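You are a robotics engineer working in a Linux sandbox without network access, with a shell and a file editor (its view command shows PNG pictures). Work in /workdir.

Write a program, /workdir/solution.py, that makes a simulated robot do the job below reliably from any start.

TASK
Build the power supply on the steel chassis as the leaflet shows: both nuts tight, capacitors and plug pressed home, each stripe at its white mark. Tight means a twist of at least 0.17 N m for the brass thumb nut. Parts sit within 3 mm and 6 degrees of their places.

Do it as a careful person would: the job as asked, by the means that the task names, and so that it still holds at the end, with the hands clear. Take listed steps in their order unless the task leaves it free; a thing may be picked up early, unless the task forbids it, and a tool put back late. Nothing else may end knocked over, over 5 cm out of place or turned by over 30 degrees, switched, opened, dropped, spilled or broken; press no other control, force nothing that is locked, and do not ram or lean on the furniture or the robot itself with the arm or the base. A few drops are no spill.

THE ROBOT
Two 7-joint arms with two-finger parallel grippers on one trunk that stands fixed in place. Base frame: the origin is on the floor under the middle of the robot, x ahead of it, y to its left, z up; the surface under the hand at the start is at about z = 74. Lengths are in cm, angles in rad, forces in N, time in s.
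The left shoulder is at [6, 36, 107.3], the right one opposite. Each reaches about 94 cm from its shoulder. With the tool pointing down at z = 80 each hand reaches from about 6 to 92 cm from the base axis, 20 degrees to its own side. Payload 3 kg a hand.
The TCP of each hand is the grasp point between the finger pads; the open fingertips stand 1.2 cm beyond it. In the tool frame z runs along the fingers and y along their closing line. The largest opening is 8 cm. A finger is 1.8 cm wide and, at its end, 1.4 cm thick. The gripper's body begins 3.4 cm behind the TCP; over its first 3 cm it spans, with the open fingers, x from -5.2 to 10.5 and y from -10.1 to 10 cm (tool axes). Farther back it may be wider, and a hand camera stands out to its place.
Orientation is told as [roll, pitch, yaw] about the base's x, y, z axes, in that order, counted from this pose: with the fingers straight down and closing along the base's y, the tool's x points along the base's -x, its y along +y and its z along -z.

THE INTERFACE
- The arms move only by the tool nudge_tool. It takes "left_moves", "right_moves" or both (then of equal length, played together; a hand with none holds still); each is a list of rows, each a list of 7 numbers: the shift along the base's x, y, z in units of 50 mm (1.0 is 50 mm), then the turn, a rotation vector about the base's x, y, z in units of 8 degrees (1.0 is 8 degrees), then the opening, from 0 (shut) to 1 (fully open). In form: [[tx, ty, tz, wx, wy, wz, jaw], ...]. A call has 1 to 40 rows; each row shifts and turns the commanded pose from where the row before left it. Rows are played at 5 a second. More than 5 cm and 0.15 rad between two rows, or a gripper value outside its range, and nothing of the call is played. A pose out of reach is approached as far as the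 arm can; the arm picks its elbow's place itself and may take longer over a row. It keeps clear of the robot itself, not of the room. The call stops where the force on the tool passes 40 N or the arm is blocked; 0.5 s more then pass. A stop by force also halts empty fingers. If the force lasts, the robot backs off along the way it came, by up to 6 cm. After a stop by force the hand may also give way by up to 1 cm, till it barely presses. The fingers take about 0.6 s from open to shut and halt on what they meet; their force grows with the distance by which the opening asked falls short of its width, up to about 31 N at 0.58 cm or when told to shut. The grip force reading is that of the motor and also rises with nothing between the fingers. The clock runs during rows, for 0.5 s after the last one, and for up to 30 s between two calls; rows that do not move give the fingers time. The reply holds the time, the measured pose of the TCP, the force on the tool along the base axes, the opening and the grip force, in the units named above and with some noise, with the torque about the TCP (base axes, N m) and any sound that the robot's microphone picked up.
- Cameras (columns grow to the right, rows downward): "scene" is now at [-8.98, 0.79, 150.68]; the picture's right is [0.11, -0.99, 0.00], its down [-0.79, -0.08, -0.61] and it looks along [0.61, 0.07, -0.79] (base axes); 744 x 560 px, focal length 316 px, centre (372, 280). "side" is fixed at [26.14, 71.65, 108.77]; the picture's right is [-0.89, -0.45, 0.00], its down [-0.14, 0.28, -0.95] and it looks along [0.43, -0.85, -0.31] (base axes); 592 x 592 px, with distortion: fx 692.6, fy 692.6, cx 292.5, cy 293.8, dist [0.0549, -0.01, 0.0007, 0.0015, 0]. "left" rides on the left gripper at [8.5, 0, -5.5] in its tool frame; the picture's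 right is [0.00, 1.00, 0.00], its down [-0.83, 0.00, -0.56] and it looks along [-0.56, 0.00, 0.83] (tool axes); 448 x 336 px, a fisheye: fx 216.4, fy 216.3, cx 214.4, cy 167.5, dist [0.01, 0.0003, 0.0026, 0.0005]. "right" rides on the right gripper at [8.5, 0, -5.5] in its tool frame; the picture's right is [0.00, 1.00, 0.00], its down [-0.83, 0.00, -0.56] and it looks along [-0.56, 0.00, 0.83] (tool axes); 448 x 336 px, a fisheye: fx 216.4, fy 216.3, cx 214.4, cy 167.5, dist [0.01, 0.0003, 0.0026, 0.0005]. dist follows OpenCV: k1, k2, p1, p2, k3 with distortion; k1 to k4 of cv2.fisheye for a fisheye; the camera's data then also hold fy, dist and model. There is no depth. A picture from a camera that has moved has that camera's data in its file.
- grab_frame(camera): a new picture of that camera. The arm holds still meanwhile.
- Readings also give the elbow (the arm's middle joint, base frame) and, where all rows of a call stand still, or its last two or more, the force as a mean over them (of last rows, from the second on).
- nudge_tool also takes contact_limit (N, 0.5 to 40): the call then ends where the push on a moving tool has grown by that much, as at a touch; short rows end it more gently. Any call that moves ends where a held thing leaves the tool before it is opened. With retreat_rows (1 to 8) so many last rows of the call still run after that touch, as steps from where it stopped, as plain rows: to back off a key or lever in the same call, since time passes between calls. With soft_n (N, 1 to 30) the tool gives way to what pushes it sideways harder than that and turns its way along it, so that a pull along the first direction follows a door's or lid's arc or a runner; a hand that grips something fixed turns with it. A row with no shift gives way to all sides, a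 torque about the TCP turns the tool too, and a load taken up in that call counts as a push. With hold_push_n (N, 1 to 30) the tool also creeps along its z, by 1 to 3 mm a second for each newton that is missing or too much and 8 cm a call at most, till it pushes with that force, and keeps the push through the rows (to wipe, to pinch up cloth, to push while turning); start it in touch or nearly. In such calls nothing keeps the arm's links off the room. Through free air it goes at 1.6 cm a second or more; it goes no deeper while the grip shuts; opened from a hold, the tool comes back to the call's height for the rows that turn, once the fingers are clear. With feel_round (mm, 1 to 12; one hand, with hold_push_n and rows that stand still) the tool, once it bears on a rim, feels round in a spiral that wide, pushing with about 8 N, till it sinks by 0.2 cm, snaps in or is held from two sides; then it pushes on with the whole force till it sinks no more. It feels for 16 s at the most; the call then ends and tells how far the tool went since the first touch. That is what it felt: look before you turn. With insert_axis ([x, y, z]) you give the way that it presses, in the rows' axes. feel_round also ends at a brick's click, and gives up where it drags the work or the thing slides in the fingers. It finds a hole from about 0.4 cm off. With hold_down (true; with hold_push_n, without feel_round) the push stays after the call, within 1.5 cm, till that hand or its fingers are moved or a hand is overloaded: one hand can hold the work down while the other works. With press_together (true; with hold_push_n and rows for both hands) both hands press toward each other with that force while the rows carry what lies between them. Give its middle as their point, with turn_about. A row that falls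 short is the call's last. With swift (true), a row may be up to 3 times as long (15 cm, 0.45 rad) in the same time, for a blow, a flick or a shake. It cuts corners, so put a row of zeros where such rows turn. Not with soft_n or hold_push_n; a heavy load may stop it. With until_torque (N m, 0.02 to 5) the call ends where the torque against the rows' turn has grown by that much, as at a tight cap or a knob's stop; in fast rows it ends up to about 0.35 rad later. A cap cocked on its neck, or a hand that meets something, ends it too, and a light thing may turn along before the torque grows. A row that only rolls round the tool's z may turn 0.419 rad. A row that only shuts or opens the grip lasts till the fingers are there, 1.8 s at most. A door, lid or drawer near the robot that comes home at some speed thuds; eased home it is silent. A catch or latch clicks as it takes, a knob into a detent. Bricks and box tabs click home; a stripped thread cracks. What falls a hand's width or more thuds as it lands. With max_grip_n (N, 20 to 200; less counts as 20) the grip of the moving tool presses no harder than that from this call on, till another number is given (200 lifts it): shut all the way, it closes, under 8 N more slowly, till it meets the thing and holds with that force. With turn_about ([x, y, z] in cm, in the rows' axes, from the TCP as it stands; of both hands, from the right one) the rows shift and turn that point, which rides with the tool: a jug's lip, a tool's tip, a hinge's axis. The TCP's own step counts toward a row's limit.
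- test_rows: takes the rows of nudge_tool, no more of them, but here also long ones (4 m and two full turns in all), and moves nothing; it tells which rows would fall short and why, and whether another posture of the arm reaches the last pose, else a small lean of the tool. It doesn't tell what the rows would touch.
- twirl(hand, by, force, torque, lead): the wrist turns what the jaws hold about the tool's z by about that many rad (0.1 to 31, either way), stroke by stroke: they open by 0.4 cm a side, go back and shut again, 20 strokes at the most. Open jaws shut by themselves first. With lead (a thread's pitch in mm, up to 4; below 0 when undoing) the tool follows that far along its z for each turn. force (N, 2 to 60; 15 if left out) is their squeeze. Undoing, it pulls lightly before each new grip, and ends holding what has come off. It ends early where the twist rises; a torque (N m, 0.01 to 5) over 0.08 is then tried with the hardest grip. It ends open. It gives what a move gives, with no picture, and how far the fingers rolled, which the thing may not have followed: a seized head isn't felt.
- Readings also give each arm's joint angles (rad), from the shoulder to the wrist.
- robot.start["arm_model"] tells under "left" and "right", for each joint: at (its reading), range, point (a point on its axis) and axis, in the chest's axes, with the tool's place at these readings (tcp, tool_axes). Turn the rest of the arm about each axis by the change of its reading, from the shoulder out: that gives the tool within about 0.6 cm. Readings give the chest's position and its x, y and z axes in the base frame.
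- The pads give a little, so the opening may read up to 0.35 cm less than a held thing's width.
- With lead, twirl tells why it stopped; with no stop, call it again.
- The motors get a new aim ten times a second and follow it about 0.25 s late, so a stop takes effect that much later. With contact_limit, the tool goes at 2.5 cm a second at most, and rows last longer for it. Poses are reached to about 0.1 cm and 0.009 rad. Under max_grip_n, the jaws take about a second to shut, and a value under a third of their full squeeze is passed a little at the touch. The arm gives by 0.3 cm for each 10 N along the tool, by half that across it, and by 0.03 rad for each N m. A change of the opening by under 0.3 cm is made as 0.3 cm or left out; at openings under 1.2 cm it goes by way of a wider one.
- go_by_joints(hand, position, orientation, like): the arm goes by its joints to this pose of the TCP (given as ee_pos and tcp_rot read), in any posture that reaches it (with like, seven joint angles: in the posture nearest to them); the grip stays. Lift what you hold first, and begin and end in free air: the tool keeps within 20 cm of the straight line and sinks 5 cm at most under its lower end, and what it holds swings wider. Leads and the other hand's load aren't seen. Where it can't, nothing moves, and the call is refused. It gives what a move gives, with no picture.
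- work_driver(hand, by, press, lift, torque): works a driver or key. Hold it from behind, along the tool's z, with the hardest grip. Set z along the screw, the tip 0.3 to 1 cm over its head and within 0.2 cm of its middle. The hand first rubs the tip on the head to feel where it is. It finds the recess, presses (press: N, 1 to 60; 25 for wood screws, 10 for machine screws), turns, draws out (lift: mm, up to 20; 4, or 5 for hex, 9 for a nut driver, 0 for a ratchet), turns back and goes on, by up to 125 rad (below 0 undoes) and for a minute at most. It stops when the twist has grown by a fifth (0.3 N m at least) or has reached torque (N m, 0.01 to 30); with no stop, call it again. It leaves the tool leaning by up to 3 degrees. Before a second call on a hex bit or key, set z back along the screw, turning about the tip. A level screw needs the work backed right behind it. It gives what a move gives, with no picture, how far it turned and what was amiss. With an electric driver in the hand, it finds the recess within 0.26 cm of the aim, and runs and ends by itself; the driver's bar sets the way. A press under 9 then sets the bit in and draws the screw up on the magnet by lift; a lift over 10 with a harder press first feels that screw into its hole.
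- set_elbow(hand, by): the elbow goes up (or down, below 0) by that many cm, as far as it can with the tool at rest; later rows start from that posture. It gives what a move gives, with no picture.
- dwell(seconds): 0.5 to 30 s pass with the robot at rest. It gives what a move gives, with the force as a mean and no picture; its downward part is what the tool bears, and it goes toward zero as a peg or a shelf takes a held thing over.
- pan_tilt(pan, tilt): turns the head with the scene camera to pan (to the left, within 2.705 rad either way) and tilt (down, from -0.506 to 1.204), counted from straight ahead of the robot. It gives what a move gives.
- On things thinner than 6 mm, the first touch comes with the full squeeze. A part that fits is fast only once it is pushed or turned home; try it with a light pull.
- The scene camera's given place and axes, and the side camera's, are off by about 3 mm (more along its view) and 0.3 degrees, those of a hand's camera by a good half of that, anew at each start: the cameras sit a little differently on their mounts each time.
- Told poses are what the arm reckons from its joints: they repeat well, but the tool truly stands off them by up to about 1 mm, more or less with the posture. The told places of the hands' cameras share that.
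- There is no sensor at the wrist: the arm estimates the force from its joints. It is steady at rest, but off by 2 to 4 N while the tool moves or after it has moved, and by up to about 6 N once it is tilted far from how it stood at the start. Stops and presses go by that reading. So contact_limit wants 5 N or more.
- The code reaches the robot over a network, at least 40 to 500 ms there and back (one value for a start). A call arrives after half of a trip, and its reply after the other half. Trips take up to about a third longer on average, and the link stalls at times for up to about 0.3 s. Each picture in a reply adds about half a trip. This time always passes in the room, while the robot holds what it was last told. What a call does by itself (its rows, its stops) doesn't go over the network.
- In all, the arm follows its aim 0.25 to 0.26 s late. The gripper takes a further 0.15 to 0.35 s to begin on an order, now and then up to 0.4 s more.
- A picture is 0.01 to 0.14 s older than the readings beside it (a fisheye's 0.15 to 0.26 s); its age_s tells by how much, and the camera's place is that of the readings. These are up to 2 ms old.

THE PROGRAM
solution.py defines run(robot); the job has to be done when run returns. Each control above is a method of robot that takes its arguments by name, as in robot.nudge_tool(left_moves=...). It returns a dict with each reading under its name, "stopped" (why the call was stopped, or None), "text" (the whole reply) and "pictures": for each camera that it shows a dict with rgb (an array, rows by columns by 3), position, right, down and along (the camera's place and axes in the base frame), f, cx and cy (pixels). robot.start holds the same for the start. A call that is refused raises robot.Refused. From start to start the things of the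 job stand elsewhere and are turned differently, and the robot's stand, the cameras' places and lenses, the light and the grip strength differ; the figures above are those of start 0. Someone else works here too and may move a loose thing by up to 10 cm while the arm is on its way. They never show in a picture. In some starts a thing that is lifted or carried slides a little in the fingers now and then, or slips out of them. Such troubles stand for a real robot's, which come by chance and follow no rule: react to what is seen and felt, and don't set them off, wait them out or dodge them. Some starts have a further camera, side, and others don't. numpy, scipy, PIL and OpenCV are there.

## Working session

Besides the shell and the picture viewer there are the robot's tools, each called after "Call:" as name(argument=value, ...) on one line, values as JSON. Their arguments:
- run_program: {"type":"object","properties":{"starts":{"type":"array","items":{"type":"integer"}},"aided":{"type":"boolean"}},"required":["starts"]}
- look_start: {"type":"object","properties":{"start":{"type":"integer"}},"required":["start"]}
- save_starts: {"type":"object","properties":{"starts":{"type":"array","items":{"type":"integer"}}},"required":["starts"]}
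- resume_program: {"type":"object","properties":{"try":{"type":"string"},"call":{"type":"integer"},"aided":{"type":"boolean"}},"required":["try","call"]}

Start 0 reads:
time: 0.0
left_ee_pos: [47.14, 21.98, 105.28]
left_tcp_rot: [0.0, 0.0, 0.0]
left_wrist_force: [0.0, 0.0, 0.0]
left_moment: [0.0, 0.0, 0.0]
left_width: 7.99
left_grasp_force: 0.0
left_joint angles: [0.178, -0.321, 0.145, 2.463, 0.054, 0.998, 0.286]
left_elbow: [3.6, 35.21, 139.91]
right_ee_pos: [55.62, -20.86, 99.35]
right_tcp_rot: [0.0, 0.0, 0.002]
right_wrist_force: [0.0, 0.0, 0.0]
right_moment: [0.0, 0.0, 0.0]
right_width: 7.99
right_grasp_force: 0.0
right_joint angles: [0.194, 0.01, 0.103, 2.271, -0.002, 0.862, 0.295]
right_elbow: [14.2, -33.52, 138.8]
chest position: [-0.01, 0.0, 107.28]
chest axes: [[1.0, 0.0004, 0.0], [-0.0004, 1.0, 0.0], [0.0, 0.0, 1.0]]
head pan, tilt: [0.106, 0.916]
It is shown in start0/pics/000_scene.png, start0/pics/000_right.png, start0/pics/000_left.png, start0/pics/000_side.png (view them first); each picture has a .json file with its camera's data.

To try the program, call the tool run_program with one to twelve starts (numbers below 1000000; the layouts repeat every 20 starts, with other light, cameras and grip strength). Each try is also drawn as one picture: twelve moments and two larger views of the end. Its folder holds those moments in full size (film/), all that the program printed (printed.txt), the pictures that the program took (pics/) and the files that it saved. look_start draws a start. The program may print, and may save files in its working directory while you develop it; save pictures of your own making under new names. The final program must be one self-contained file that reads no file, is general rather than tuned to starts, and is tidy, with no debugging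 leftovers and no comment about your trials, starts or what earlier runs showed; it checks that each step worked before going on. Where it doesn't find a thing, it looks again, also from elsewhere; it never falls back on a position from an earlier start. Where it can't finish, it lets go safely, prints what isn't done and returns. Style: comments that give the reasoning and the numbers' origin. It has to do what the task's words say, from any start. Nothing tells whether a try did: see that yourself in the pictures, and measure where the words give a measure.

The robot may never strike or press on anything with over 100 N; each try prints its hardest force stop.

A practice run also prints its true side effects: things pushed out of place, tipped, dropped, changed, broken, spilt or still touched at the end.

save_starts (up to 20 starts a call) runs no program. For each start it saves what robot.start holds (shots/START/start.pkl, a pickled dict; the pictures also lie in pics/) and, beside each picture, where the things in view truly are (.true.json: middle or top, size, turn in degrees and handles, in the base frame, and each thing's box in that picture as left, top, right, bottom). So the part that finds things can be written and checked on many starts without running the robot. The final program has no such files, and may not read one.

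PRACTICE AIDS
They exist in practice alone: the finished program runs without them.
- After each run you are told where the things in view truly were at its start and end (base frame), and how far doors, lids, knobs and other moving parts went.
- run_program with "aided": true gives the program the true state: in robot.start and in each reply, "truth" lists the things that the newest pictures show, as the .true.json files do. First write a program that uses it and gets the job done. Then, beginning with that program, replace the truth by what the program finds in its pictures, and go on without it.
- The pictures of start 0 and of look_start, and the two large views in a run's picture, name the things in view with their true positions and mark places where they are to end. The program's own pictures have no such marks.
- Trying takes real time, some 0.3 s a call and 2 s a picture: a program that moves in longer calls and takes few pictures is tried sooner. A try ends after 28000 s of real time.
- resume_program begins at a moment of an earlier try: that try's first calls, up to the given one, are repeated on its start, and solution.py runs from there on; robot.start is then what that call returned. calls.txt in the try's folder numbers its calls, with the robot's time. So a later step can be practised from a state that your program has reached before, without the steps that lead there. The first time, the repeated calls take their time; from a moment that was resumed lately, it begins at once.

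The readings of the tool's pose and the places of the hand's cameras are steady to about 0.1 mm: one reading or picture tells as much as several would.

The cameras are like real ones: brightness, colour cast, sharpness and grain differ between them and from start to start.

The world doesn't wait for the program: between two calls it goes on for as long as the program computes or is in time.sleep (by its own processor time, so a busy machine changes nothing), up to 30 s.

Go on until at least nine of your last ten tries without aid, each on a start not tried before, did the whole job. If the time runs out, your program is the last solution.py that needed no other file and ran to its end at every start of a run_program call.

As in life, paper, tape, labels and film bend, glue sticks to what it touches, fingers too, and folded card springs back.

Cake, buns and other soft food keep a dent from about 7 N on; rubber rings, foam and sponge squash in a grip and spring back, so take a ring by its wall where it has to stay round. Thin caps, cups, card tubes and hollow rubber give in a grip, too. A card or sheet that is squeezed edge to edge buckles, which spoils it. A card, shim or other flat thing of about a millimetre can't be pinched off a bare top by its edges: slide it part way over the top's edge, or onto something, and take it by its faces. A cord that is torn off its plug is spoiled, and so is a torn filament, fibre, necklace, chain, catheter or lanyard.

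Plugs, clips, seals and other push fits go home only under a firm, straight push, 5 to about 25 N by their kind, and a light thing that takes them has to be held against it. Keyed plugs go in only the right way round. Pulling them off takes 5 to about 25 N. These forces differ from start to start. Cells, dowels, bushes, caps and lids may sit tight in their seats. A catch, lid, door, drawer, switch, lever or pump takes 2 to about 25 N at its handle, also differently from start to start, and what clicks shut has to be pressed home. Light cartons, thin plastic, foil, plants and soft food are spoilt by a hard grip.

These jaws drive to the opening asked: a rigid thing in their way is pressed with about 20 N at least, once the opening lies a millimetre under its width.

```bash
cd /workdir; ls -laR . | head -60; cat start0/pics/*.json; nproc; free -g; python3 -c "import cv2, numpy, scipy; print(cv2.__version__, numpy.__version__, scipy.__version__)"; pip list 2>/dev/null
```

```text
.:
total 16
drwxr-xr-x  4 agent agent 4096 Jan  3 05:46 .
drwxr-xr-x 22 root  root  4096 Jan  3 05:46 ..
drwxr-xr-x  2 agent agent 4096 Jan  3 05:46 pics
drwxr-xr-x  3 agent agent 4096 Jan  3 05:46 start0

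./pics:
total 8
drwxr-xr-x 2 agent agent 4096 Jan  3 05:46 .
drwxr-xr-x 4 agent agent 4096 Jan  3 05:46 ..

./start0:
total 12
drwxr-xr-x 3 agent agent 4096 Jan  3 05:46 .
drwxr-xr-x 4 agent agent 4096 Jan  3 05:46 ..
drwxr-xr-x 2 agent agent 4096 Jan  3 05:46 pics

./start0/pics:
total 1524
drwxr-xr-x 2 agent agent   4096 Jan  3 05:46 .
drwxr-xr-x 3 agent agent   4096 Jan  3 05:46 ..
-rw-r--r-- 1 agent agent    263 Jan  1  1970 000_left.json
-rw-r--r-- 1 agent agent 199336 Jan  1  1970 000_left.png
-rw-r--r-- 1 agent agent    265 Jan  1  1970 000_right.json
-rw-r--r-- 1 agent agent 241150 Jan  1  1970 000_right.png
-rw-r--r-- 1 agent agent    193 Jan  1  1970 000_scene.json
-rw-r--r-- 1 agent agent 612965 Jan  1  1970 000_scene.png
-rw-r--r-- 1 agent agent    272 Jan  1  1970 000_side.json
-rw-r--r-- 1 agent agent 478291 Jan  1  1970 000_side.png
{"position": [38.62, 22.04, 110.79], "right": [-0.0021, 1.0, 0.0], "down": [0.8259, 0.0017, 0.5638], "along": [0.5638, 0.0011, -0.8259], "f": 216.4, "cx": 214.4, "cy": 167.5, "fy": 216.3, "dist": [0.01, 0.0003, 0.0026, 0.0005], "model": "fisheye", "age_s": 0.197}{"position": [47.14, -20.74, 104.8], "right": [-0.0033, 1.0, -0.001], "down": [0.8268, 0.0033, 0.5624], "along": [0.5624, 0.001, -0.8268], "f": 216.4, "cx": 214.4, "cy": 167.5, "fy": 216.3, "dist": [0.01, 0.0003, 0.0026, 0.0005], "model": "fisheye", "age_s": 0.164}{"position": [-8.98, 0.79, 150.68], "right": [0.107, -0.9943, 0.0], "down": [-0.7885, -0.0849, -0.6092], "along": [0.6057, 0.0652, -0.793], "f": 316.3, "cx": 372.0, "cy": 280.0, "age_s": 0.044}{"position": [26.14, 71.65, 108.77], "right": [-0.8908, -0.4544, 0.0], "down": [-0.1405, 0.2755, -0.951], "along": [0.4321, -0.8472, -0.3092], "f": 692.6, "cx": 292.5, "cy": 293.8, "fy": 692.6, "dist": [0.0549, -0.01, 0.0007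, 0.0015, 0], "model": "radial", "age_s": 0.093}2
               total        used        free      shared  buff/cache   available
Mem:               3           0           3           0           0           3
Swap:              0           0           0
4.12.0 2.3.5 1.16.1
```

View /workdir/start0/pics/000_scene.png

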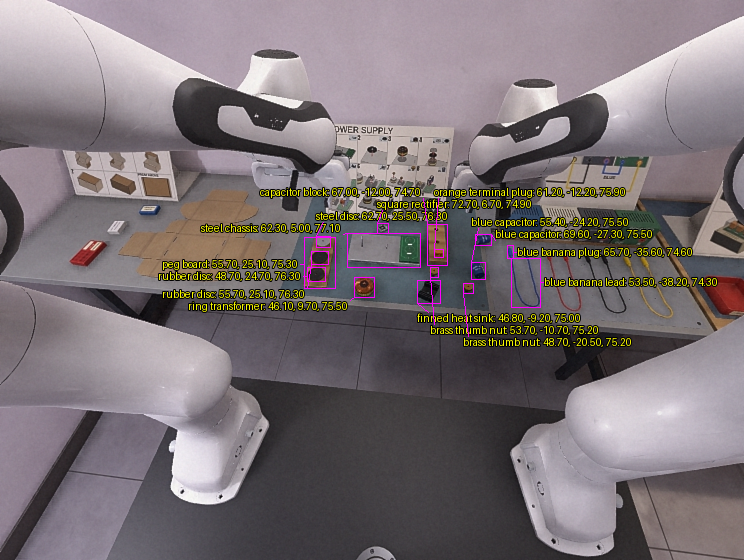

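View /workdir/start0/pics/000_right.png

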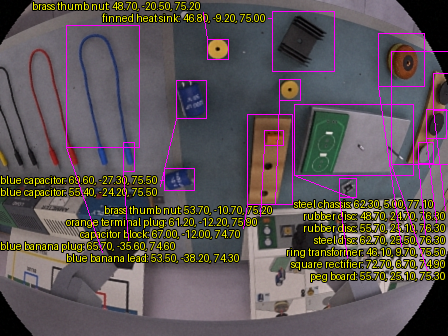

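View /workdir/start0/pics/000_left.png

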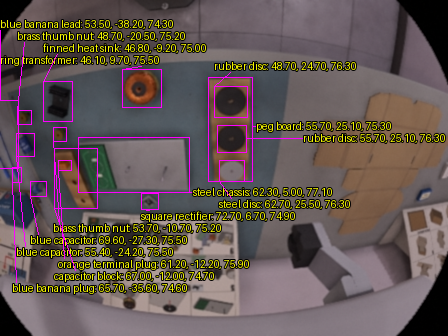

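View /workdir/start0/pics/000_side.png

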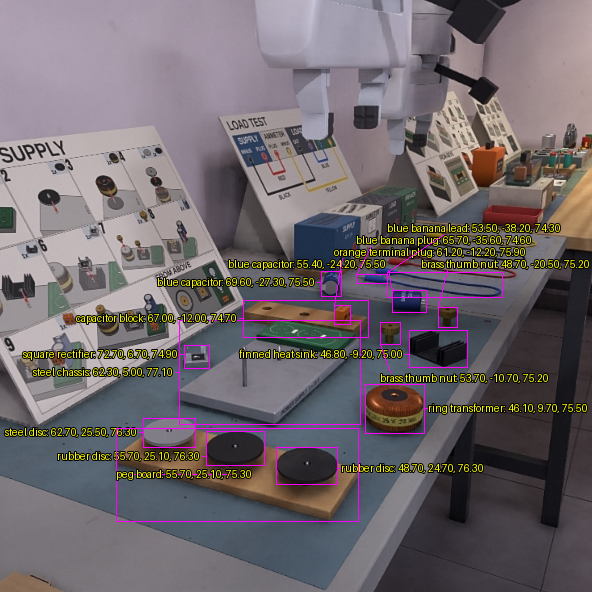

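Call:
save_starts(starts=[0,1,2,3,4,5,6,7,8,9,10,11,12,13,14,15,16,17,18,19])

```text
shots/0: start.pkl, pics/000_scene.true.json, pics/000_right.true.json, pics/000_left.true.json, pics/000_side.true.json
shots/1: start.pkl, pics/000_scene.true.json, pics/000_right.true.json, pics/000_left.true.json, pics/000_side.true.json
shots/2: start.pkl, pics/000_scene.true.json, pics/000_right.true.json, pics/000_left.true.json, pics/000_side.true.json
shots/3: start.pkl, pics/000_scene.true.json, pics/000_right.true.json, pics/000_left.true.json, pics/000_side.true.json
shots/4: start.pkl, pics/000_scene.true.json, pics/000_right.true.json, pics/000_left.true.json, pics/000_side.true.json
shots/5: start.pkl, pics/000_scene.true.json, pics/000_right.true.json, pics/000_left.true.json, pics/000_side.true.json
shots/6: start.pkl, pics/000_scene.true.json, pics/000_right.true.json, pics/000_left.true.json, pics/000_side.true.json
shots/7: start.pkl, pics/000_scene.true.json, pics/000_right.true.json, pics/000_left.true.json, pics/000_side.true.json
shots/8: start.pkl, pics/000_scene.true.json, pics/000_right.true.json, pics/000_left.true.json, pics/000_side.true.json
shots/9: start.pkl, pics/000_scene.true.json, pics/000_right.true.json, pics/000_left.true.json, pics/000_side.true.json
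shots/10: start.pkl, pics/000_scene.true.json, pics/000_right.true.json, pics/000_left.true.json, pics/000_side.true.json
shots/11: start.pkl, pics/000_scene.true.json, pics/000_right.true.json, pics/000_left.true.json, pics/000_side.true.json
shots/12: start.pkl, pics/000_scene.true.json, pics/000_right.true.json, pics/000_left.true.json, pics/000_side.true.json
shots/13: start.pkl, pics/000_scene.true.json, pics/000_right.true.json, pics/000_left.true.json, pics/000_side.true.json
shots/14: start.pkl, pics/000_scene.true.json, pics/000_right.true.json, pics/000_left.true.json, pics/000_side.true.json
shots/15: start.pkl, pics/000_scene.true.json, pics/000_right.true.json, pics/000_left.true.json, pics/000_side.true.json
shots/16: start.pkl, pics/000_scene.true.json, pics/000_right.true.json, pics/000_left.true.json, pics/000_side.true.json
shots/17: start.pkl, pics/000_scene.true.json, pics/000_right.true.json, pics/000_left.true.json, pics/000_side.true.json
shots/18: start.pkl, pics/000_scene.true.json, pics/000_right.true.json, pics/000_left.true.json, pics/000_side.true.json
shots/19: start.pkl, pics/000_scene.true.json, pics/000_right.true.json, pics/000_left.true.json, pics/000_side.true.json
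```

```bash
cd /workdir; ls shots/0 shots/0/pics; cat shots/0/pics/000_scene.true.json; python3 -c "
import pickle
s=pickle.load(open('shots/0/start.pkl','rb'))
for k,v in s.items():
    if k=='pictures':
        for c,p in v.items(): print(c,{a:(b if a!='rgb' else b.shape) for a,b in p.items()})
    else: print(k,repr(v))
"
```

```text
shots/0:
pics
start.pkl

shots/0/pics:
000_left.json
000_left.png
000_left.true.json
000_right.json
000_right.png
000_right.true.json
000_scene.json
000_scene.png
000_scene.true.json
000_side.json
000_side.png
000_side.true.json
{"time_s": 0.0, "things": [{"name": "steel chassis", "centre": [62.3, 5.0, 77.1], "size": [23.0, 12.0, 6.2], "yaw": -90.0, "tilt": 0, "foot_top_z": [74.0, 80.2], "box": [347, 233, 420, 267]}, {"name": "rubber disc", "centre": [48.7, 24.7, 76.3], "size": [5.2, 5.2, 0.3], "yaw": 93.0, "tilt": 0, "foot_top_z": [76.2, 76.5], "box": [307, 267, 325, 281]}, {"name": "rubber disc", "centre": [55.7, 25.1, 76.3], "size": [5.2, 5.2, 0.3], "yaw": 93.0, "tilt": 0, "foot_top_z": [76.2, 76.5], "box": [311, 251, 328, 264]}, {"name": "steel disc", "centre": [62.7, 25.5, 76.3], "size": [4.8, 4.8, 0.3], "yaw": 93.0, "tilt": 0, "foot_top_z": [76.2, 76.5], "box": [316, 236, 330, 247]}, {"name": "ring transformer", "centre": [46.1, 9.7, 75.5], "size": [5.8, 5.8, 3.0], "yaw": 179.0, "tilt": 0, "foot_top_z": [74.0, 77.0], "box": [354, 277, 374, 297]}, {"name": "finned heat sink", "centre": [46.8, -9.2, 75.0], "size": [5.7, 4.4, 2.1], "yaw": -24.0, "tilt": 0, "foot_top_z": [74.0, 76.1], "box": [417, 280, 440, 303]}, {"name": "square rectifier", "centre": [72.7, 6.7, 74.9], "size": [2.9, 2.9, 1.8], "yaw": -143.0, "tilt": 0, "foot_top_z": [74.0, 75.8], "box": [377, 223, 388, 233]}, {"name": "brass thumb nut", "centre": [53.7, -10.7, 75.2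], "size": [2.5, 2.5, 2.4], "yaw": -25.0, "tilt": 0, "foot_top_z": [74.0, 76.4], "box": [430, 267, 438, 277]}, {"name": "brass thumb nut", "centre": [48.7, -20.5, 75.2], "size": [2.5, 2.5, 2.4], "yaw": 108.0, "tilt": 0, "foot_top_z": [74.0, 76.4], "box": [463, 283, 473, 293]}, {"name": "blue capacitor", "centre": [69.6, -27.3, 75.5], "size": [3.0, 3.0, 4.8], "yaw": -69.0, "tilt": 90, "foot_top_z": [74.0, 77.0], "box": [475, 234, 491, 245]}, {"name": "blue capacitor", "centre": [55.4, -24.2, 75.5], "size": [3.0, 3.0, 4.8], "yaw": -167.0, "tilt": 90, "foot_top_z": [74.0, 77.0], "box": [471, 262, 485, 279]}, {"name": "orange terminal plug", "centre": [61.2, -12.2, 75.9], "size": [2.4, 1.4, 2.5], "yaw": 92.0, "tilt": 0, "foot_top_z": [74.7, 77.2], "box": [434, 249, 443, 257]}, {"name": "capacitor block", "centre": [67.0, -12.0, 74.7], "size": [5.6, 17.0, 1.4], "yaw": -88.0, "tilt": 0, "foot_top_z": [74.0, 75.4], "box": [427, 224, 447, 265]}, {"name": "blue banana plug", "centre": [65.7, -35.6, 74.6], "size": [1.2, 1.2, 5.6], "yaw": 90.0, "tilt": 90, "foot_top_z": [74.0, 75.2], "box": [507, 245, 513, 258]}, {"name": "blue banana lead", "centre": [53.5, -38.2, 74.3], "corners": [[45.8, -36.6, 74.2], [45.8, -40.5, 74.2], [63.1, -40.8, 74.6], [63.1, -35.6, 74.6]], "top_z": 74.6, "box": [511, 258, 540, 307]}, {"name": "peg board", "centre": [55.7, 25.1, 75.3], "size": [7.0, 21.0, 2.6], "yaw": -87.0, "tilt": 0, "foot_top_z": [74.0, 76.6], "box": [304, 237, 335, 288]}]}stopped None
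text 'time: 0.0\nleft_ee_pos: [47.14, 21.98, 105.28]\nleft_tcp_rot: [0.0, 0.0, 0.0]\nleft_wrist_force: [0.0, 0.0, 0.0]\nleft_moment: [0.0, 0.0, 0.0]\nleft_width: 7.99\nleft_grasp_force: 0.0\nleft_joint angles: [0.178, -0.321, 0.145, 2.463, 0.054, 0.998, 0.286]\nleft_elbow: [3.6, 35.21, 139.91]\nright_ee_pos: [55.62, -20.86, 99.35]\nright_tcp_rot: [0.0, 0.0, 0.002]\nright_wrist_force: [0.0, 0.0, 0.0]\nright_moment: [0.0, 0.0, 0.0]\nright_width: 7.99\nright_grasp_force: 0.0\nright_joint angles: [0.194, 0.01, 0.103, 2.271, -0.002, 0.862, 0.295]\nright_elbow: [14.2, -33.52, 138.8]\nchest position: [-0.01, 0.0, 107.28]\nchest axes: [[1.0, 0.0004, 0.0], [-0.0004, 1.0, 0.0], [0.0, 0.0, 1.0]]\nhead pan, tilt: [0.106, 0.916]'
time 0.0
left_ee_pos [47.14, 21.98, 105.28]
left_tcp_rot [0.0, 0.0, 0.0]
left_wrist_force [0.0, 0.0, 0.0]
left_moment [0.0, 0.0, 0.0]
left_width 7.99
left_grasp_force 0.0
left_joint angles [0.178, -0.321, 0.145, 2.463, 0.054, 0.998, 0.286]
left_elbow [3.6, 35.21, 139.91]
right_ee_pos [55.62, -20.86, 99.35]
right_tcp_rot [0.0, 0.0, 0.002]
right_wrist_force [0.0, 0.0, 0.0]
right_moment [0.0, 0.0, 0.0]
right_width 7.99
right_grasp_force 0.0
right_joint angles [0.194, 0.01, 0.103, 2.271, -0.002, 0.862, 0.295]
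right_elbow [14.2, -33.52, 138.8]
chest position [-0.01, 0.0, 107.28]
chest axes [[1.0, 0.0004, 0.0], [-0.0004, 1.0, 0.0], [0.0, 0.0, 1.0]]
head pan, tilt [0.106, 0.916]
scene {'position': array([ -8.98,   0.79, 150.68]), 'right': array([ 0.107 , -0.9943,  0.    ]), 'down': array([-0.7885, -0.0849, -0.6092]), 'along': array([ 0.6057,  0.0652, -0.793 ]), 'f': 316.3, 'cx': 372.0, 'cy': 280.0, 'age_s': 0.044, 'rgb': (560, 744, 3)}
right {'position': array([ 47.14, -20.74, 104.8 ]), 'right': array([-0.0033,  1.    , -0.001 ]), 'down': array([0.8268, 0.0033, 0.5624]), 'along': array([ 0.5624,  0.001 , -0.8268]), 'f': 216.4, 'cx': 214.4, 'cy': 167.5, 'fy': 216.3, 'dist': array([0.01  , 0.0003, 0.0026, 0.0005]), 'model': 'fisheye', 'age_s': 0.164, 'rgb': (336, 448, 3)}
left {'position': array([ 38.62,  22.04, 110.79]), 'right': array([-0.0021,  1.    ,  0.    ]), 'down': array([0.8259, 0.0017, 0.5638]), 'along': array([ 0.5638,  0.0011, -0.8259]), 'f': 216.4, 'cx': 214.4, 'cy': 167.5, 'fy': 216.3, 'dist': array([0.01  , 0.0003, 0.0026, 0.0005]), 'model': 'fisheye', 'age_s': 0.197, 'rgb': (336, 448, 3)}
side {'position': array([ 26.14,  71.65, 108.77]), 'right': array([-0.8908, -0.4544,  0.    ]), 'down': array([-0.1405,  0.2755, -0.951 ]), 'along': array([ 0.4321, -0.8472, -0.3092]), 'f': 692.6, 'cx': 292.5, 'cy': 293.8, 'fy': 692.6, 'dist': array([ 0.0549, -0.01  ,  0.0007,  0.0015,  0.    ]), 'model': 'radial', 'age_s': 0.093, 'rgb': (592, 592, 3)}
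arm_model {'left': {'at': [0.17715, -0.32166, 0.14469, 2.46266, 0.05376, 0.99746, 0.28588], 'range': [[-2.86234, 2.86234], [-1.72788, 1.72788], [-2.86234, 2.86234], [0.10472, 3.03687], [-2.86234, 2.86234], [-0.57596, 3.12414], [-3.64774, 2.07694]], 'point': [[6.0, 36.0, 0.0], [6.0, 36.0, 0.0], [-3.83, 37.76, 29.98], [3.58, 35.22, 32.56], [38.71, 24.46, 18.68], [38.71, 24.46, 18.68], [47.16, 21.98, 7.98]], 'axis': [[0.0, 0.0, -1.0], [0.1763, 0.9843, 0.0], [0.3112, -0.0557, -0.9487], [0.3092, 0.9499, 0.0456], [-0.8065, 0.2365, 0.5419], [0.2816, 0.9595, 0.0005], [-0.0007, -0.0003, 1.0]], 'slides': [False, False, False, False, False, False, False], 'tcp': [47.17, 21.99, -2.02], 'tool_axes': [[-1.0, -0.0003, -0.0007], [-0.0003, 1.0, 0.0003], [0.0007, 0.0003, -1.0]]}, 'right': {'at': [0.19303, 0.00977, 0.1028, 2.27102, -0.00209, 0.86202, 0.29548], 'range': [[-2.86234, 2.86234], [-1.72788, 1.72788], [-2.86234, 2.86234], [0.10472, 3.03687], [-2.86234, 2.86234], [-0.57596, 3.12414], [-3.64774, 2.07694]], 'point': [[6.0, -36.0, 0.0], [6.0, -36.0, 0.0], [6.3, -35.94, 31.6], [14.19, -33.54, 31.52], [47.19, -23.46, 12.75], [47.19, -23.46, 12.75], [55.6, -20.89, 2.04]], 'axis': [[0.0, 0.0, 1.0], [-0.1919, 0.9814, 0.0], [0.0095, 0.0019, 1.0], [-0.2916, 0.9565, 0.001], [0.7253, 0.2218, -0.6517], [-0.2929, 0.9561, -0.0006], [-0.0007, -0.0009, -1.0]], 'slides': [False, False, False, False, False, False, False], 'tcp': [55.59, -20.9, -7.96], 'tool_axes': [[-1.0, -0.0018, 0.0007], [-0.0018, 1.0, -0.0009], [-0.0007, -0.0009, -1.0]]}}
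```

```bash
cd /workdir; mkdir -p tmp; python3 -c "
import cv2, numpy as np
ims=[]
for i in range(20):
    im=cv2.imread(f'shots/{i}/pics/000_scene.png')
    print(im.shape,end=' ')
    im=im[100:360,200:560].copy()
    cv2.putText(im,str(i),(5,20),0,0.7,(0,255,255),2)
    ims.append(im)
m=np.vstack([np.hstack(ims[r*5:r*5+5]) for r in range(4)])
cv2.imwrite('tmp/m.png',m)
"
```

```text
(560, 744, 3) (560, 744, 3) (560, 744, 3) (560, 744, 3) (560, 744, 3) (560, 744, 3) (560, 744, 3) (560, 744, 3) (560, 744, 3) (560, 744, 3) (560, 744, 3) (560, 744, 3) (560, 744, 3) (560, 744, 3) (560, 744, 3) (560, 744, 3) (560, 744, 3) (560, 744, 3) (560, 744, 3) (560, 744, 3) 
```

View /workdir/tmp/m.png

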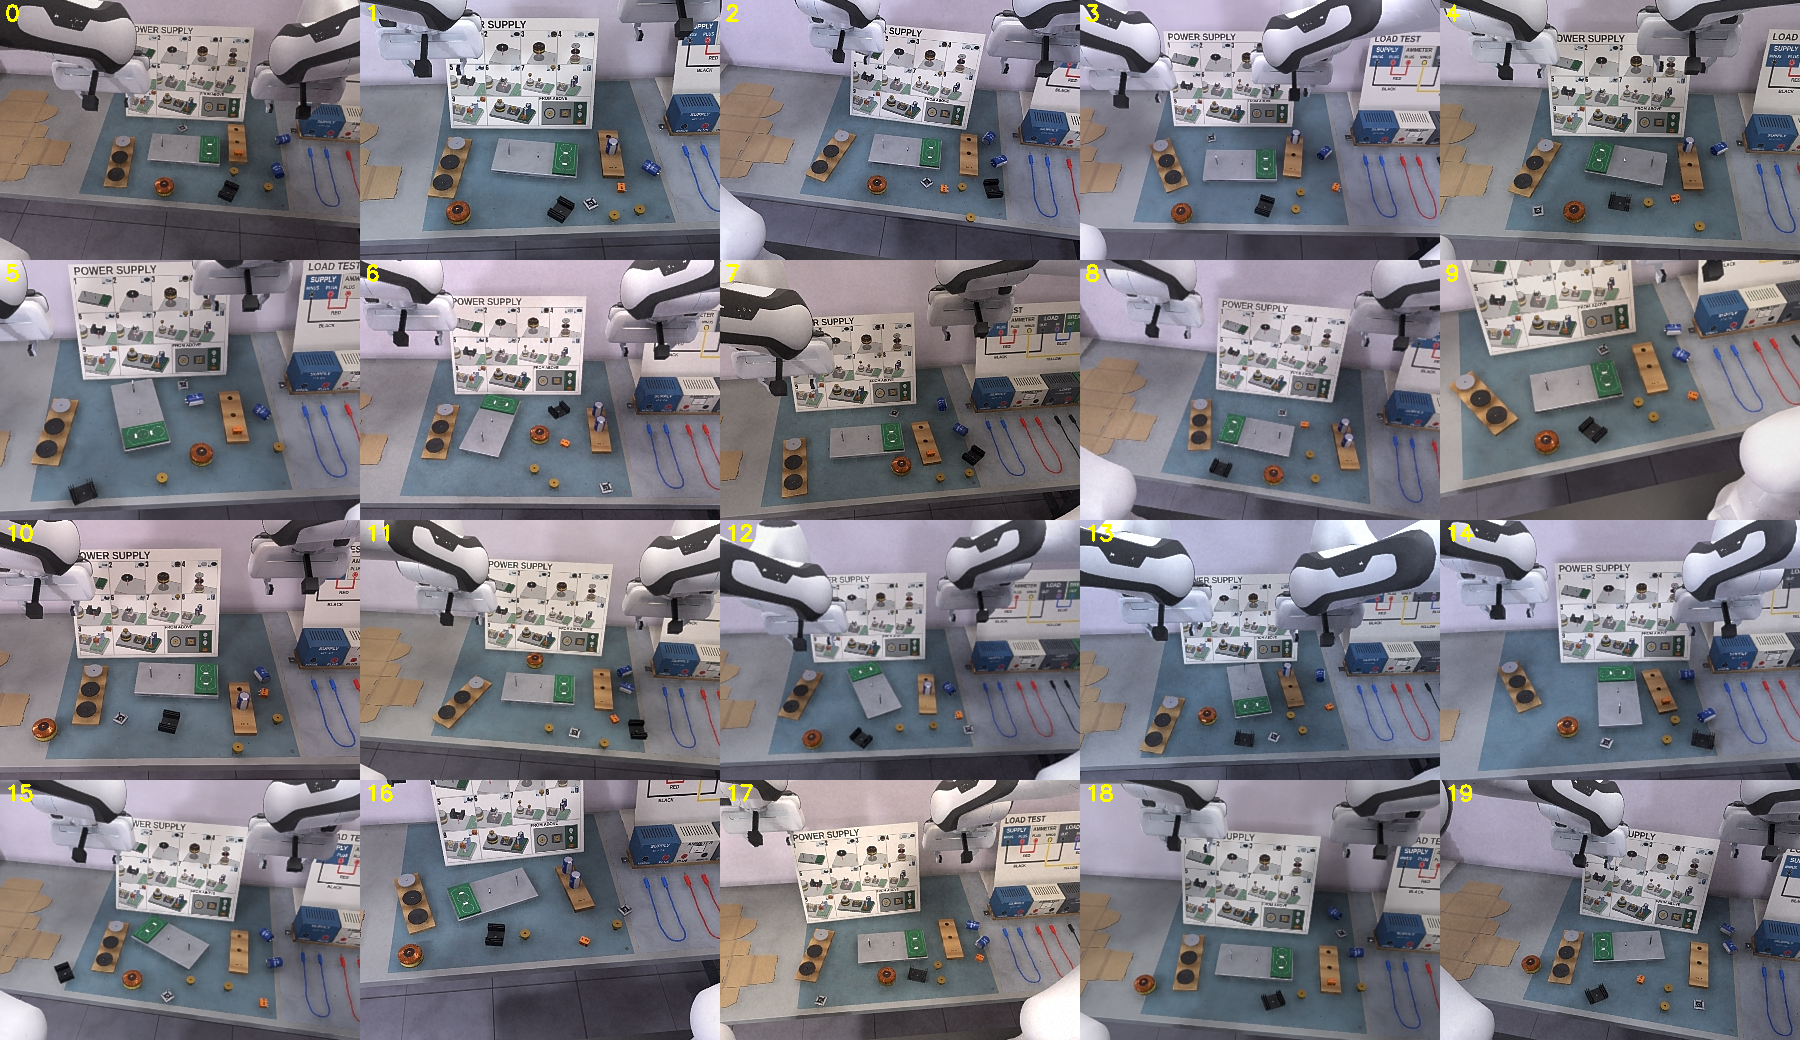

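```bash
cd /workdir; cat > tmp/tab.py <<'E'
import json,glob,pickle
for i in range(20):
    s=pickle.load(open(f'shots/{i}/start.pkl','rb'))
    T={}
    for f in glob.glob(f'shots/{i}/pics/*.true.json'):
        for t in json.load(open(f))['things']:
            T[(t['name'],tuple(t['centre']))]=t
    p=s['pictures']
    print('==',i,list(p),s['left_ee_pos'],s['right_ee_pos'],s['chest position'],'scene',p['scene']['position'],p['scene']['f'],p['scene'].get('model'),'hand',p['left']['f'],p['left']['rgb'].shape,p['left'].get('model'))
    out=[]
    for k in sorted(T):
        t=T[k]
        if 'banana' in t['name']: continue
        n=t['name'].split()[-1][:5]
        out.append(f"{n} {t['centre'][0]:.0f},{t['centre'][1]:.0f},{t['centre'][2]} y{t.get('yaw',0):.0f}"+(f" T{t['tilt']}" if t.get('tilt') else ''))
    print('  '+' | '.join(out))
E
python3 tmp/tab.py
```

```text
== 0 ['scene', 'right', 'left', 'side'] [47.14, 21.98, 105.28] [55.62, -20.86, 99.35] [-0.01, 0.0, 107.28] scene [ -8.98   0.79 150.68] 316.3 None hand 216.4 (336, 448, 3) fisheye
  capac 55,-24,75.5 y-167 T90 | capac 70,-27,75.5 y-69 T90 | nut 49,-20,75.2 y108 | nut 54,-11,75.2 y-25 | block 67,-12,74.7 y-88 | sink 47,-9,75.0 y-24 | plug 61,-12,75.9 y92 | board 56,25,75.3 y-87 | trans 46,10,75.5 y179 | disc 49,25,76.3 y93 | disc 56,25,76.3 y93 | recti 73,7,74.9 y-143 | chass 62,5,77.1 y-90 | disc 63,26,76.3 y93
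== 1 ['scene', 'right', 'left', 'side'] [57.97, 17.59, 104.63] [62.91, -29.84, 108.62] [0.01, -0.0, 107.31] scene [ -8.86  -0.23 150.81] 365.0 None hand 216.4 (336, 448, 3) fisheye
  capac 53,-34,75.5 y-135 T90 | capac 60,-24,77.2 y86 | nut 39,-21,75.2 y95 | nut 40,-28,75.2 y-154 | wall 52,37,74.1 y0 | block 60,-24,74.7 y-94 | sink 42,-9,75.0 y-37 | leafl 81,0,87.3 y-93 | plug 48,-25,74.7 y173 T90 | board 57,20,75.3 y-99 | trans 41,16,75.5 y-178 | disc 50,21,76.3 y81 | disc 57,20,76.3 y81 | recti 43,-16,74.9 y-65 | chass 59,-3,77.1 y-99 | disc 64,19,76.3 y81
== 2 ['scene', 'right', 'left', 'side'] [63.11, 23.15, 100.22] [53.4, -21.42, 107.93] [0.02, -0.01, 107.3] scene [ -9.38   1.01 150.22] 292.3 None hand 216.4 (336, 448, 3) fisheye
  capac 52,-25,75.5 y122 T90 | capac 62,-22,75.5 y-30 T90 | nut 30,-16,75.2 y19 | nut 40,-13,75.2 y-164 | block 54,-16,74.7 y-90 | sink 42,-23,75.0 y13 | leafl 76,6,87.3 y-92 | plug 40,-8,74.7 y-179 T90 | board 48,29,75.3 y-106 | trans 38,12,75.5 y76 | disc 41,31,76.3 y74 | disc 48,29,76.3 y74 | recti 41,-3,74.9 y-133 | chass 52,5,77.1 y-90 | disc 55,27,76.3 y74
== 3 ['scene', 'right', 'left', 'side'] [50.09, 29.94, 99.67] [54.62, -8.51, 98.3] [0.0, 0.0, 107.29] scene [-9.3000e+00  1.0000e-01  1.5023e+02] 293.5 None hand 216.4 (336, 448, 3) fisheye
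  capac 52,-22,75.5 y139 T90 | capac 58,-13,77.2 y83 | nut 31,-11,75.2 y117 | nut 37,-13,75.2 y-169 | wall 42,47,74.1 y0 | block 52,-12,74.7 y-97 | sink 33,-3,75.0 y160 | leafl 75,8,87.3 y-90 | plug 39,-25,74.7 y152 T90 | board 48,28,75.3 y-64 | trans 30,21,75.5 y1 | disc 42,25,76.3 y116 | disc 48,28,76.3 y116 | recti 59,16,74.9 y-75 | chass 47,5,77.1 y-90 | disc 54,32,76.3 y116
== 4 ['scene', 'right', 'left', 'side'] [57.25, 25.74, 100.79] [51.17, -11.96, 108.01] [0.01, 0.01, 107.29] scene [ -9.19   0.36 150.38] 322.9 None hand 216.4 (336, 448, 3) fisheye
  capac 56,-20,77.2 y92 | capac 57,-29,75.5 y123 T90 | nut 30,-20,75.2 y-23 | nut 36,-7,75.2 y108 | wall 42,42,74.1 y0 | block 50,-20,74.7 y-88 | sink 37,0,75.0 y-98 | leafl 71,2,87.3 y-88 | plug 38,-15,74.7 y107 T90 | board 48,26,75.3 y-107 | trans 33,12,75.5 y-43 | disc 41,28,76.3 y73 | disc 48,26,76.3 y73 | recti 33,22,74.9 y12 | chass 50,-1,77.1 y80 | disc 55,24,76.3 y73
== 5 ['scene', 'right', 'left', 'side'] [45.59, 28.06, 103.13] [58.91, -18.71, 102.47] [-0.01, -0.0, 107.3] scene [ -9.22  -0.43 150.33] 354.9 None hand 216.4 (336, 448, 3) fisheye
  capac 50,-28,75.5 y-140 T90 | capac 55,-10,75.5 y101 T90 | nut 31,-1,75.2 y-65 | nut 38,-30,75.2 y-15 | wall 43,42,74.1 y0 | block 49,-20,74.7 y-90 | sink 29,18,75.0 y111 | leafl 75,0,87.3 y-90 | plug 44,-20,75.9 y90 | board 47,26,75.3 y-98 | trans 37,-11,75.5 y-161 | disc 40,27,76.3 y82 | disc 47,26,76.3 y82 | recti 62,-8,74.9 y91 | chass 51,5,77.1 y-169 | disc 54,26,76.3 y82
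== 6 ['scene', 'right', 'left', 'side'] [59.38, 27.94, 103.16] [57.0, -26.99, 101.88] [0.01, 0.0, 107.29] scene [ -8.87  -0.   150.77] 327.1 None hand 216.4 (336, 448, 3) fisheye
  capac 55,-20,77.2 y89 | capac 61,-20,77.2 y89 | nut 35,-6,75.2 y129 | nut 40,-1,75.2 y79 | block 55,-20,74.7 y-91 | sink 63,-8,75.0 y-58 | plug 50,-10,74.7 y-117 T90 | board 54,28,75.3 y-93 | trans 52,-2,75.5 y34 | disc 47,28,76.3 y87 | disc 54,28,76.3 y87 | recti 35,-20,74.9 y-79 | chass 56,12,77.1 y-15 | disc 61,27,76.3 y87
== 7 ['scene', 'right', 'left', 'side'] [49.08, 15.31, 105.6] [61.89, -27.16, 107.89] [0.01, -0.0, 107.29] scene [ -8.65  -0.83 151.15] 317.3 None hand 216.4 (336, 448, 3) fisheye
  capac 58,-31,75.5 y-139 T90 | capac 71,-27,75.5 y177 T90 | nut 40,-20,75.2 y51 | nut 41,-29,75.2 y25 | block 55,-18,74.7 y-85 | sink 48,-32,75.0 y-52 | plug 49,-19,75.9 y95 | board 50,22,75.3 y-85 | trans 46,-10,75.5 y-16 | disc 43,21,76.3 y95 | disc 50,22,76.3 y95 | recti 69,-10,74.9 y-115 | chass 57,0,77.1 y-90 | disc 57,22,76.3 y95
== 8 ['scene', 'right', 'left', 'side'] [56.55, 34.89, 101.87] [57.45, -21.95, 104.55] [0.01, 0.01, 107.31] scene [ -9.29   1.17 150.36] 287.4 None hand 216.4 (336, 448, 3) fisheye
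  capac 46,-20,77.2 y99 | capac 52,-18,77.2 y99 | nut 32,-11,75.2 y126 | nut 40,-9,75.2 y-153 | wall 42,47,74.1 y0 | block 46,-20,74.7 y-81 | sink 31,17,75.0 y80 | plug 52,-6,74.7 y91 T90 | board 47,28,75.3 y-77 | trans 31,2,75.5 y-177 | disc 40,26,76.3 y103 | disc 47,28,76.3 y103 | recti 56,1,74.9 y-177 | chass 45,9,77.1 y86 | disc 54,30,76.3 y103
== 9 ['scene', 'right', 'left', 'side'] [59.29, 15.08, 107.71] [43.9, -27.7, 107.44] [0.01, 0.01, 107.31] scene [-10.05  -1.43 149.6 ] 350.9 None hand 216.4 (336, 448, 3) fisheye
  capac 51,-35,75.5 y-139 T90 | capac 61,-36,75.5 y80 T90 | nut 33,-22,75.2 y-165 | nut 38,-19,75.2 y86 | block 49,-26,74.7 y-90 | sink 33,-7,75.0 y-145 | leafl 73,-4,87.3 y-90 | plug 38,-34,74.7 y-125 T90 | board 48,19,75.3 y-59 | trans 32,5,75.5 y89 | disc 42,16,76.3 y121 | disc 48,19,76.3 y121 | recti 58,-15,74.9 y-161 | chass 47,-5,77.1 y-90 | disc 54,23,76.3 y121
== 10 ['scene', 'right', 'left', 'side'] [58.63, 25.61, 101.55] [61.83, -26.97, 104.44] [-0.01, -0.02, 107.29] scene [-8.6800e+00 -1.0000e-01  1.5104e+02] 367.5 None hand 216.4 (336, 448, 3) fisheye
  capac 52,-19,77.2 y89 | capac 64,-26,75.5 y21 T90 | nut 39,-16,75.2 y42 | nut 47,-28,75.2 y132 | wall 53,42,74.1 y0 | block 52,-19,74.7 y-91 | sink 47,0,75.0 y165 | plug 57,-26,74.7 y-16 T90 | board 58,22,75.3 y-91 | trans 45,31,75.5 y126 | disc 51,22,76.3 y89 | disc 58,22,76.3 y89 | recti 49,13,74.9 y-31 | chass 62,-2,77.1 y-94 | disc 65,21,76.3 y89
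== 11 ['scene', 'right', 'left', 'side'] [58.41, 26.35, 99.95] [58.26, -25.01, 101.47] [0.0, -0.01, 107.3] scene [ -8.82   0.72 150.89] 310.5 None hand 216.4 (336, 448, 3) fisheye
  capac 60,-23,75.5 y65 T90 | capac 67,-23,75.5 y121 T90 | nut 38,-15,75.2 y97 | nut 42,1,75.2 y-26 | block 59,-16,74.7 y-90 | sink 44,-25,75.0 y3 | plug 48,-19,74.7 y-152 T90 | board 51,28,75.3 y-117 | trans 70,7,75.5 y-84 | disc 44,32,76.3 y63 | disc 51,28,76.3 y63 | recti 42,-7,74.9 y-12 | chass 57,5,77.1 y-90 | disc 57,25,76.3 y63
== 12 ['scene', 'right', 'left', 'side'] [50.72, 18.46, 101.15] [59.9, -25.41, 100.6] [-0.02, 0.02, 107.29] scene [ -8.89  -0.32 150.75] 286.3 None hand 216.4 (336, 448, 3) fisheye
  capac 53,-15,77.2 y86 | capac 54,-23,75.5 y-155 T90 | nut 39,-4,75.2 y-178 | nut 39,-15,75.2 y-6 | block 53,-15,74.7 y-94 | sink 36,7,75.0 y50 | plug 43,-24,74.7 y5 T90 | board 55,28,75.3 y-107 | trans 36,22,75.5 y-80 | disc 48,30,76.3 y73 | disc 55,28,76.3 y73 | recti 38,-26,74.9 y1 | chass 56,4,77.1 y21 | disc 62,26,76.3 y73
== 13 ['scene', 'right', 'left', 'side'] [48.99, 16.08, 106.13] [48.17, -18.63, 103.88] [-0.01, -0.01, 107.29] scene [ -8.82  -0.37 150.86] 293.8 None hand 216.4 (336, 448, 3) fisheye
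  capac 61,-28,75.5 y171 T90 | capac 63,-16,77.2 y97 | nut 38,-18,75.2 y-112 | nut 44,-15,75.2 y-149 | block 57,-17,74.7 y-83 | sink 37,-1,75.0 y-101 | plug 48,-28,74.7 y-68 T90 | board 44,25,75.3 y-103 | trans 45,11,75.5 y-167 | disc 37,26,76.3 y77 | disc 44,25,76.3 y77 | recti 37,-9,74.9 y-119 | chass 56,-2,77.1 y-172 | disc 51,23,76.3 y77
== 14 ['scene', 'right', 'left', 'side'] [65.2, 19.12, 101.02] [57.34, -29.51, 99.17] [0.0, -0.0, 107.3] scene [ -8.62  -0.57 151.16] 346.3 None hand 216.4 (336, 448, 3) fisheye
  capac 49,-31,75.5 y115 T90 | capac 66,-30,75.5 y-92 T90 | nut 42,-19,75.2 y40 | nut 48,-22,75.2 y-167 | block 60,-20,74.7 y-80 | sink 42,-29,75.0 y-109 | plug 55,-21,75.9 y100 | board 66,23,75.3 y-65 | trans 48,7,75.5 y115 | disc 60,20,76.3 y115 | disc 66,23,76.3 y115 | recti 43,-3,74.9 y-115 | chass 59,-7,77.1 y-1 | disc 72,26,76.3 y115
== 15 ['scene', 'right', 'left', 'side'] [55.08, 30.39, 104.48] [59.8, -16.27, 103.8] [0.01, 0.0, 107.3] scene [ -9.04   1.12 150.66] 303.4 None hand 216.4 (336, 448, 3) fisheye
  capac 51,-22,75.5 y-68 T90 | capac 62,-20,75.5 y-141 T90 | nut 40,-8,75.2 y122 | nut 40,3,75.2 y-126 | block 54,-10,74.7 y-90 | sink 38,42,75.0 y37 | plug 36,-18,74.7 y-179 T90 | board 50,30,75.3 y-90 | trans 38,20,75.5 y53 | disc 44,30,76.3 y90 | disc 50,30,76.3 y90 | recti 35,9,74.9 y-43 | chass 55,12,77.1 y63 | disc 58,30,76.3 y90
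== 16 ['scene', 'right', 'left', 'side'] [66.16, 17.95, 105.43] [62.27, -31.18, 108.65] [0.0, -0.0, 107.29] scene [ -9.55  -0.63 149.99] 359.0 None hand 216.4 (336, 448, 3) fisheye
  capac 61,-20,77.2 y101 | capac 66,-18,77.2 y101 | nut 44,-4,75.2 y-124 | nut 45,-28,75.2 y81 | block 61,-20,74.7 y-79 | sink 46,3,75.0 y-10 | leafl 84,-3,87.3 y-87 | plug 42,-20,74.7 y-124 T90 | board 59,25,75.3 y-73 | trans 41,24,75.5 y18 | disc 52,23,76.3 y107 | disc 59,25,76.3 y107 | recti 51,-32,74.9 y-60 | chass 60,4,77.1 y108 | disc 66,27,76.3 y107
== 17 ['scene', 'right', 'left', 'side'] [62.55, 26.4, 106.24] [61.68, -25.39, 98.47] [-0.01, -0.01, 107.28] scene [ -9.31  -0.59 150.24] 277.2 None hand 216.4 (336, 448, 3) fisheye
  capac 46,-36,75.5 y-50 T90 | capac 54,-35,75.5 y-109 T90 | nut 32,-19,75.2 y-14 | nut 38,-19,75.2 y-89 | block 49,-26,74.7 y-90 | sink 36,-12,75.0 y72 | leafl 72,4,87.3 y-87 | plug 41,-34,74.7 y-125 T90 | board 47,21,75.3 y-105 | trans 35,-2,75.5 y-104 | disc 40,22,76.3 y75 | disc 47,21,76.3 y75 | recti 29,18,74.9 y69 | chass 47,-5,77.1 y-90 | disc 54,19,76.3 y75
== 18 ['scene', 'right', 'left', 'side'] [58.7, 23.16, 106.04] [61.77, -21.49, 104.89] [0.01, 0.01, 107.29] scene [ -9.01   0.73 150.65] 309.3 None hand 216.4 (336, 448, 3) fisheye
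  capac 54,-26,75.5 y-83 T90 | capac 70,-21,75.5 y-134 T90 | nut 37,-9,75.2 y-18 | nut 41,-26,75.2 y-6 | block 47,-18,74.7 y-90 | sink 34,-1,75.0 y113 | leafl 71,10,87.3 y-91 | plug 41,-18,75.9 y90 | board 46,25,75.3 y-85 | trans 36,36,75.5 y-168 | disc 39,24,76.3 y95 | disc 46,25,76.3 y95 | recti 62,-22,74.9 y-62 | chass 47,5,77.1 y-90 | disc 53,26,76.3 y95
== 19 ['scene', 'right', 'left', 'side'] [59.24, 20.48, 100.66] [62.53, -21.78, 106.09] [-0.0, 0.0, 107.3] scene [ -9.2    1.37 150.51] 295.5 None hand 216.4 (336, 448, 3) fisheye
  capac 58,-25,75.5 y29 T90 | capac 66,-24,75.5 y57 T90 | nut 32,-6,75.2 y-90 | nut 38,-7,75.2 y104 | block 49,-16,74.7 y-90 | sink 33,14,75.0 y-54 | leafl 73,6,87.3 y-92 | plug 40,2,74.7 y-13 T90 | board 45,26,75.3 y-88 | trans 39,36,75.5 y-125 | disc 38,26,76.3 y92 | disc 45,26,76.3 y92 | recti 35,-16,74.9 y3 | chass 52,8,77.1 y104 | disc 52,27,76.3 y92
```

```bash
cd /workdir; mkdir -p dev; cat > dev/base.py <<'E'
import numpy as np, cv2, pickle, time
from scipy.spatial.transform import Rotation as Rot

DOWN = np.diag([-1.0, 1.0, -1.0])
def Rz(a): return Rot.from_rotvec([0,0,a]).as_matrix()
def Ry(a): return Rot.from_rotvec([0,a,0]).as_matrix()
def Rx(a): return Rot.from_rotvec([a,0,0]).as_matrix()
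D=np.pi/180

class Arm:
    def __init__(s, robot, side):
        s.robot, s.side = robot, side
        s.take(robot.start); s.jaw = min(1,s.width/8)
    def take(s, r):
        s.r = r
        s.p = np.array(r[s.side+'_ee_pos'])
        s.R = Rot.from_euler('xyz', r[s.side+'_tcp_rot']).as_matrix() @ DOWN
        s.width = r[s.side+'_width']; s.F=np.array(r[s.side+'_wrist_force']); s.q=np.array(r[s.side+'_joint angles'])
        return r
    def rows(s, p, R=None, jaw=None, step=3.0, p0=None, R0=None):
        p0 = s.p if p0 is None else p0; R0 = s.R if R0 is None else R0
        R = R0 if R is None else R
        if jaw is not None: s.jaw = jaw
        d = np.array(p,float)-p0; w = Rot.from_matrix(R@R0.T).as_rotvec()
        n = max(1,int(np.ceil(max(np.linalg.norm(d)/step, np.linalg.norm(w)/0.13))))
        return [list(d/n/5)+list(w/n/(8*D))+[s.jaw]]*n
    def play(s, rows, **kw):
        for i in range(0,len(rows),40):
            r = s.take(s.robot.nudge_tool(**{s.side+'_moves':[list(map(float,x)) for x in rows[i:i+40]]}, **kw))
            if r['stopped']: print('STOP',r['stopped']); break
        return r
    def go(s, p, R=None, jaw=None, step=3.0, still=0, **kw):
        rows=s.rows(p,R,jaw,step)
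        r=s.play(rows+[[0]*6+[s.jaw]]*still, **kw)
        print(s.side,'go',np.round(p,2),'err',np.round(s.p-p,2), 'rot', np.round(Rot.from_matrix(s.R@R.T).as_rotvec(),3) if R is not None else '', 'F',s.F,'w',s.width,'t',r['time'], list(r['pictures']))
        return r
    def pic(s, name=None):
        r=s.robot.grab_frame(camera=s.side); 
        p=r['pictures'][s.side]
        if name: pickle.dump(r,open(name+'.pkl','wb'))
        return p
CAM=np.array([8.5,0,-5.5])
def cam_pose(c, yaw, pitch):
    """tool pose for camera at c, looking `pitch` off straight down toward heading yaw"""
    R=Rz(yaw)@Ry(-(pitch-34.2*D))@DOWN
    return np.array(c,float)-R@CAM, R
E
cat > dev/e1.py <<'E'
def run(robot):
    L,Rr=Arm(robot,'left'),Arm(robot,'right')
    print([t for t in robot.start['truth'] if 'leaf' in t['name']])
    print(dir(robot))
    r=L.go([47,35,105])
    print(r['text'])
    # leaflet of start 2: 76,6,87
    for i,(y,z,x) in enumerate([(6,97,58),(14,98,66),(6,98,66),(-2,98,66),(-2,92,63),(6,92,63),(14,92,63)]):
        p,R=cam_pose([x,y,z],0,60*D)
        Rr.go(p,R,still=1); Rr.pic(f'leaf{i}')
    r=robot.grab_frame(camera='scene'); print(r.keys(), r['text'])
E
cat dev/base.py dev/e1.py > solution.py; cat shots/2/pics/*.true.json | tr '{' '\n' | grep -i leaf;  cat shots/3/pics/*.true.json | tr '{' '\n' | grep -i wall
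```

```text
"name": "leaflet", "centre": [76.0, 5.9, 87.3], "size": [42.0, 19.3, 26.5], "yaw": -92.0, "tilt": 0, "foot_top_z": [74.0, 100.5], "box": [-30, 113, 253, 337]}, 
"name": "leaflet", "centre": [76.0, 5.9, 87.3], "size": [42.0, 19.3, 26.5], "yaw": -92.0, "tilt": 0, "foot_top_z": [74.0, 100.5], "box": [235, 145, 431, 305]}, 
"name": "leaflet", "centre": [76.0, 5.9, 87.3], "size": [42.0, 19.3, 26.5], "yaw": -92.0, "tilt": 0, "foot_top_z": [74.0, 100.5], "box": [330, 125, 466, 230]}, 
"name": "leaflet", "centre": [76.0, 5.9, 87.3], "size": [42.0, 19.3, 26.5], "yaw": -92.0, "tilt": 0, "foot_top_z": [74.0, 100.5], "box": [64, -9, 375, 203]}, 
"name": "brown mailer right inner wall", "centre": [42.5, 47.1, 74.1], "handles": [[42.5, 44.3, 74.1]], "moves": "turns", "axis": [-1.0, 0.0, 0.0], "pivot": [42.5, 50.7, 74.1], "now": 0.0, "shut_open": [90.0, 0.0], "box": [292, 12, 369, 98]}]}
"name": "brown mailer right inner wall", "centre": [42.5, 47.1, 74.1], "handles": [[42.5, 44.3, 74.1]], "moves": "turns", "axis": [-1.0, 0.0, 0.0], "pivot": [42.5, 50.7, 74.1], "now": 0.0, "shut_open": [90.0, 0.0], "box": [450, 82, 459, 100]}]}
"name": "brown mailer right inner wall", "centre": [42.5, 47.1, 74.1], "handles": [[42.5, 44.3, 74.1]], "moves": "turns", "axis": [-1.0, 0.0, 0.0], "pivot": [42.5, 50.7, 74.1], "now": 0.0, "shut_open": [90.0, 0.0], "box": [209, 263, 242, 293]}]}
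"name": "brown mailer right inner wall", "centre": [42.5, 47.1, 74.1], "handles": [[42.5, 44.3, 74.1]], "moves": "turns", "axis": [-1.0, 0.0, 0.0], "pivot": [42.5, 50.7, 74.1], "now": 0.0, "shut_open": [90.0, 0.0]}]}
```

View /workdir/shots/2/pics/000_side.png

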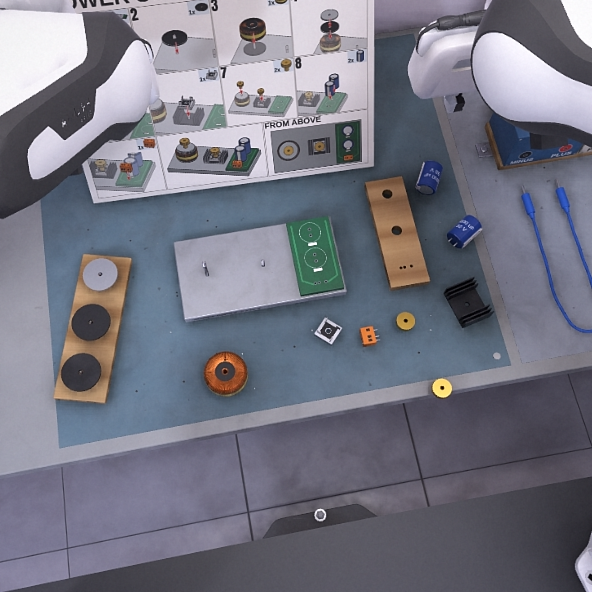

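```bash
cd /workdir; sed -i 's/\[(6,97,58),.*\]):/[(6,97,56),(14,97,65),(6,97,65),(-2,97,65),(-6,92,63),(0,92,63),(7,92,63),(14,92,63),(18,86,60),(6,86,60),(-6,86,60)]):/' dev/e1.py; sed -i 's/L.go(\[47,35,105\])/L.go([40,48,105])/' dev/e1.py; cat dev/base.py dev/e1.py > solution.py
```

```text
(no output)
```

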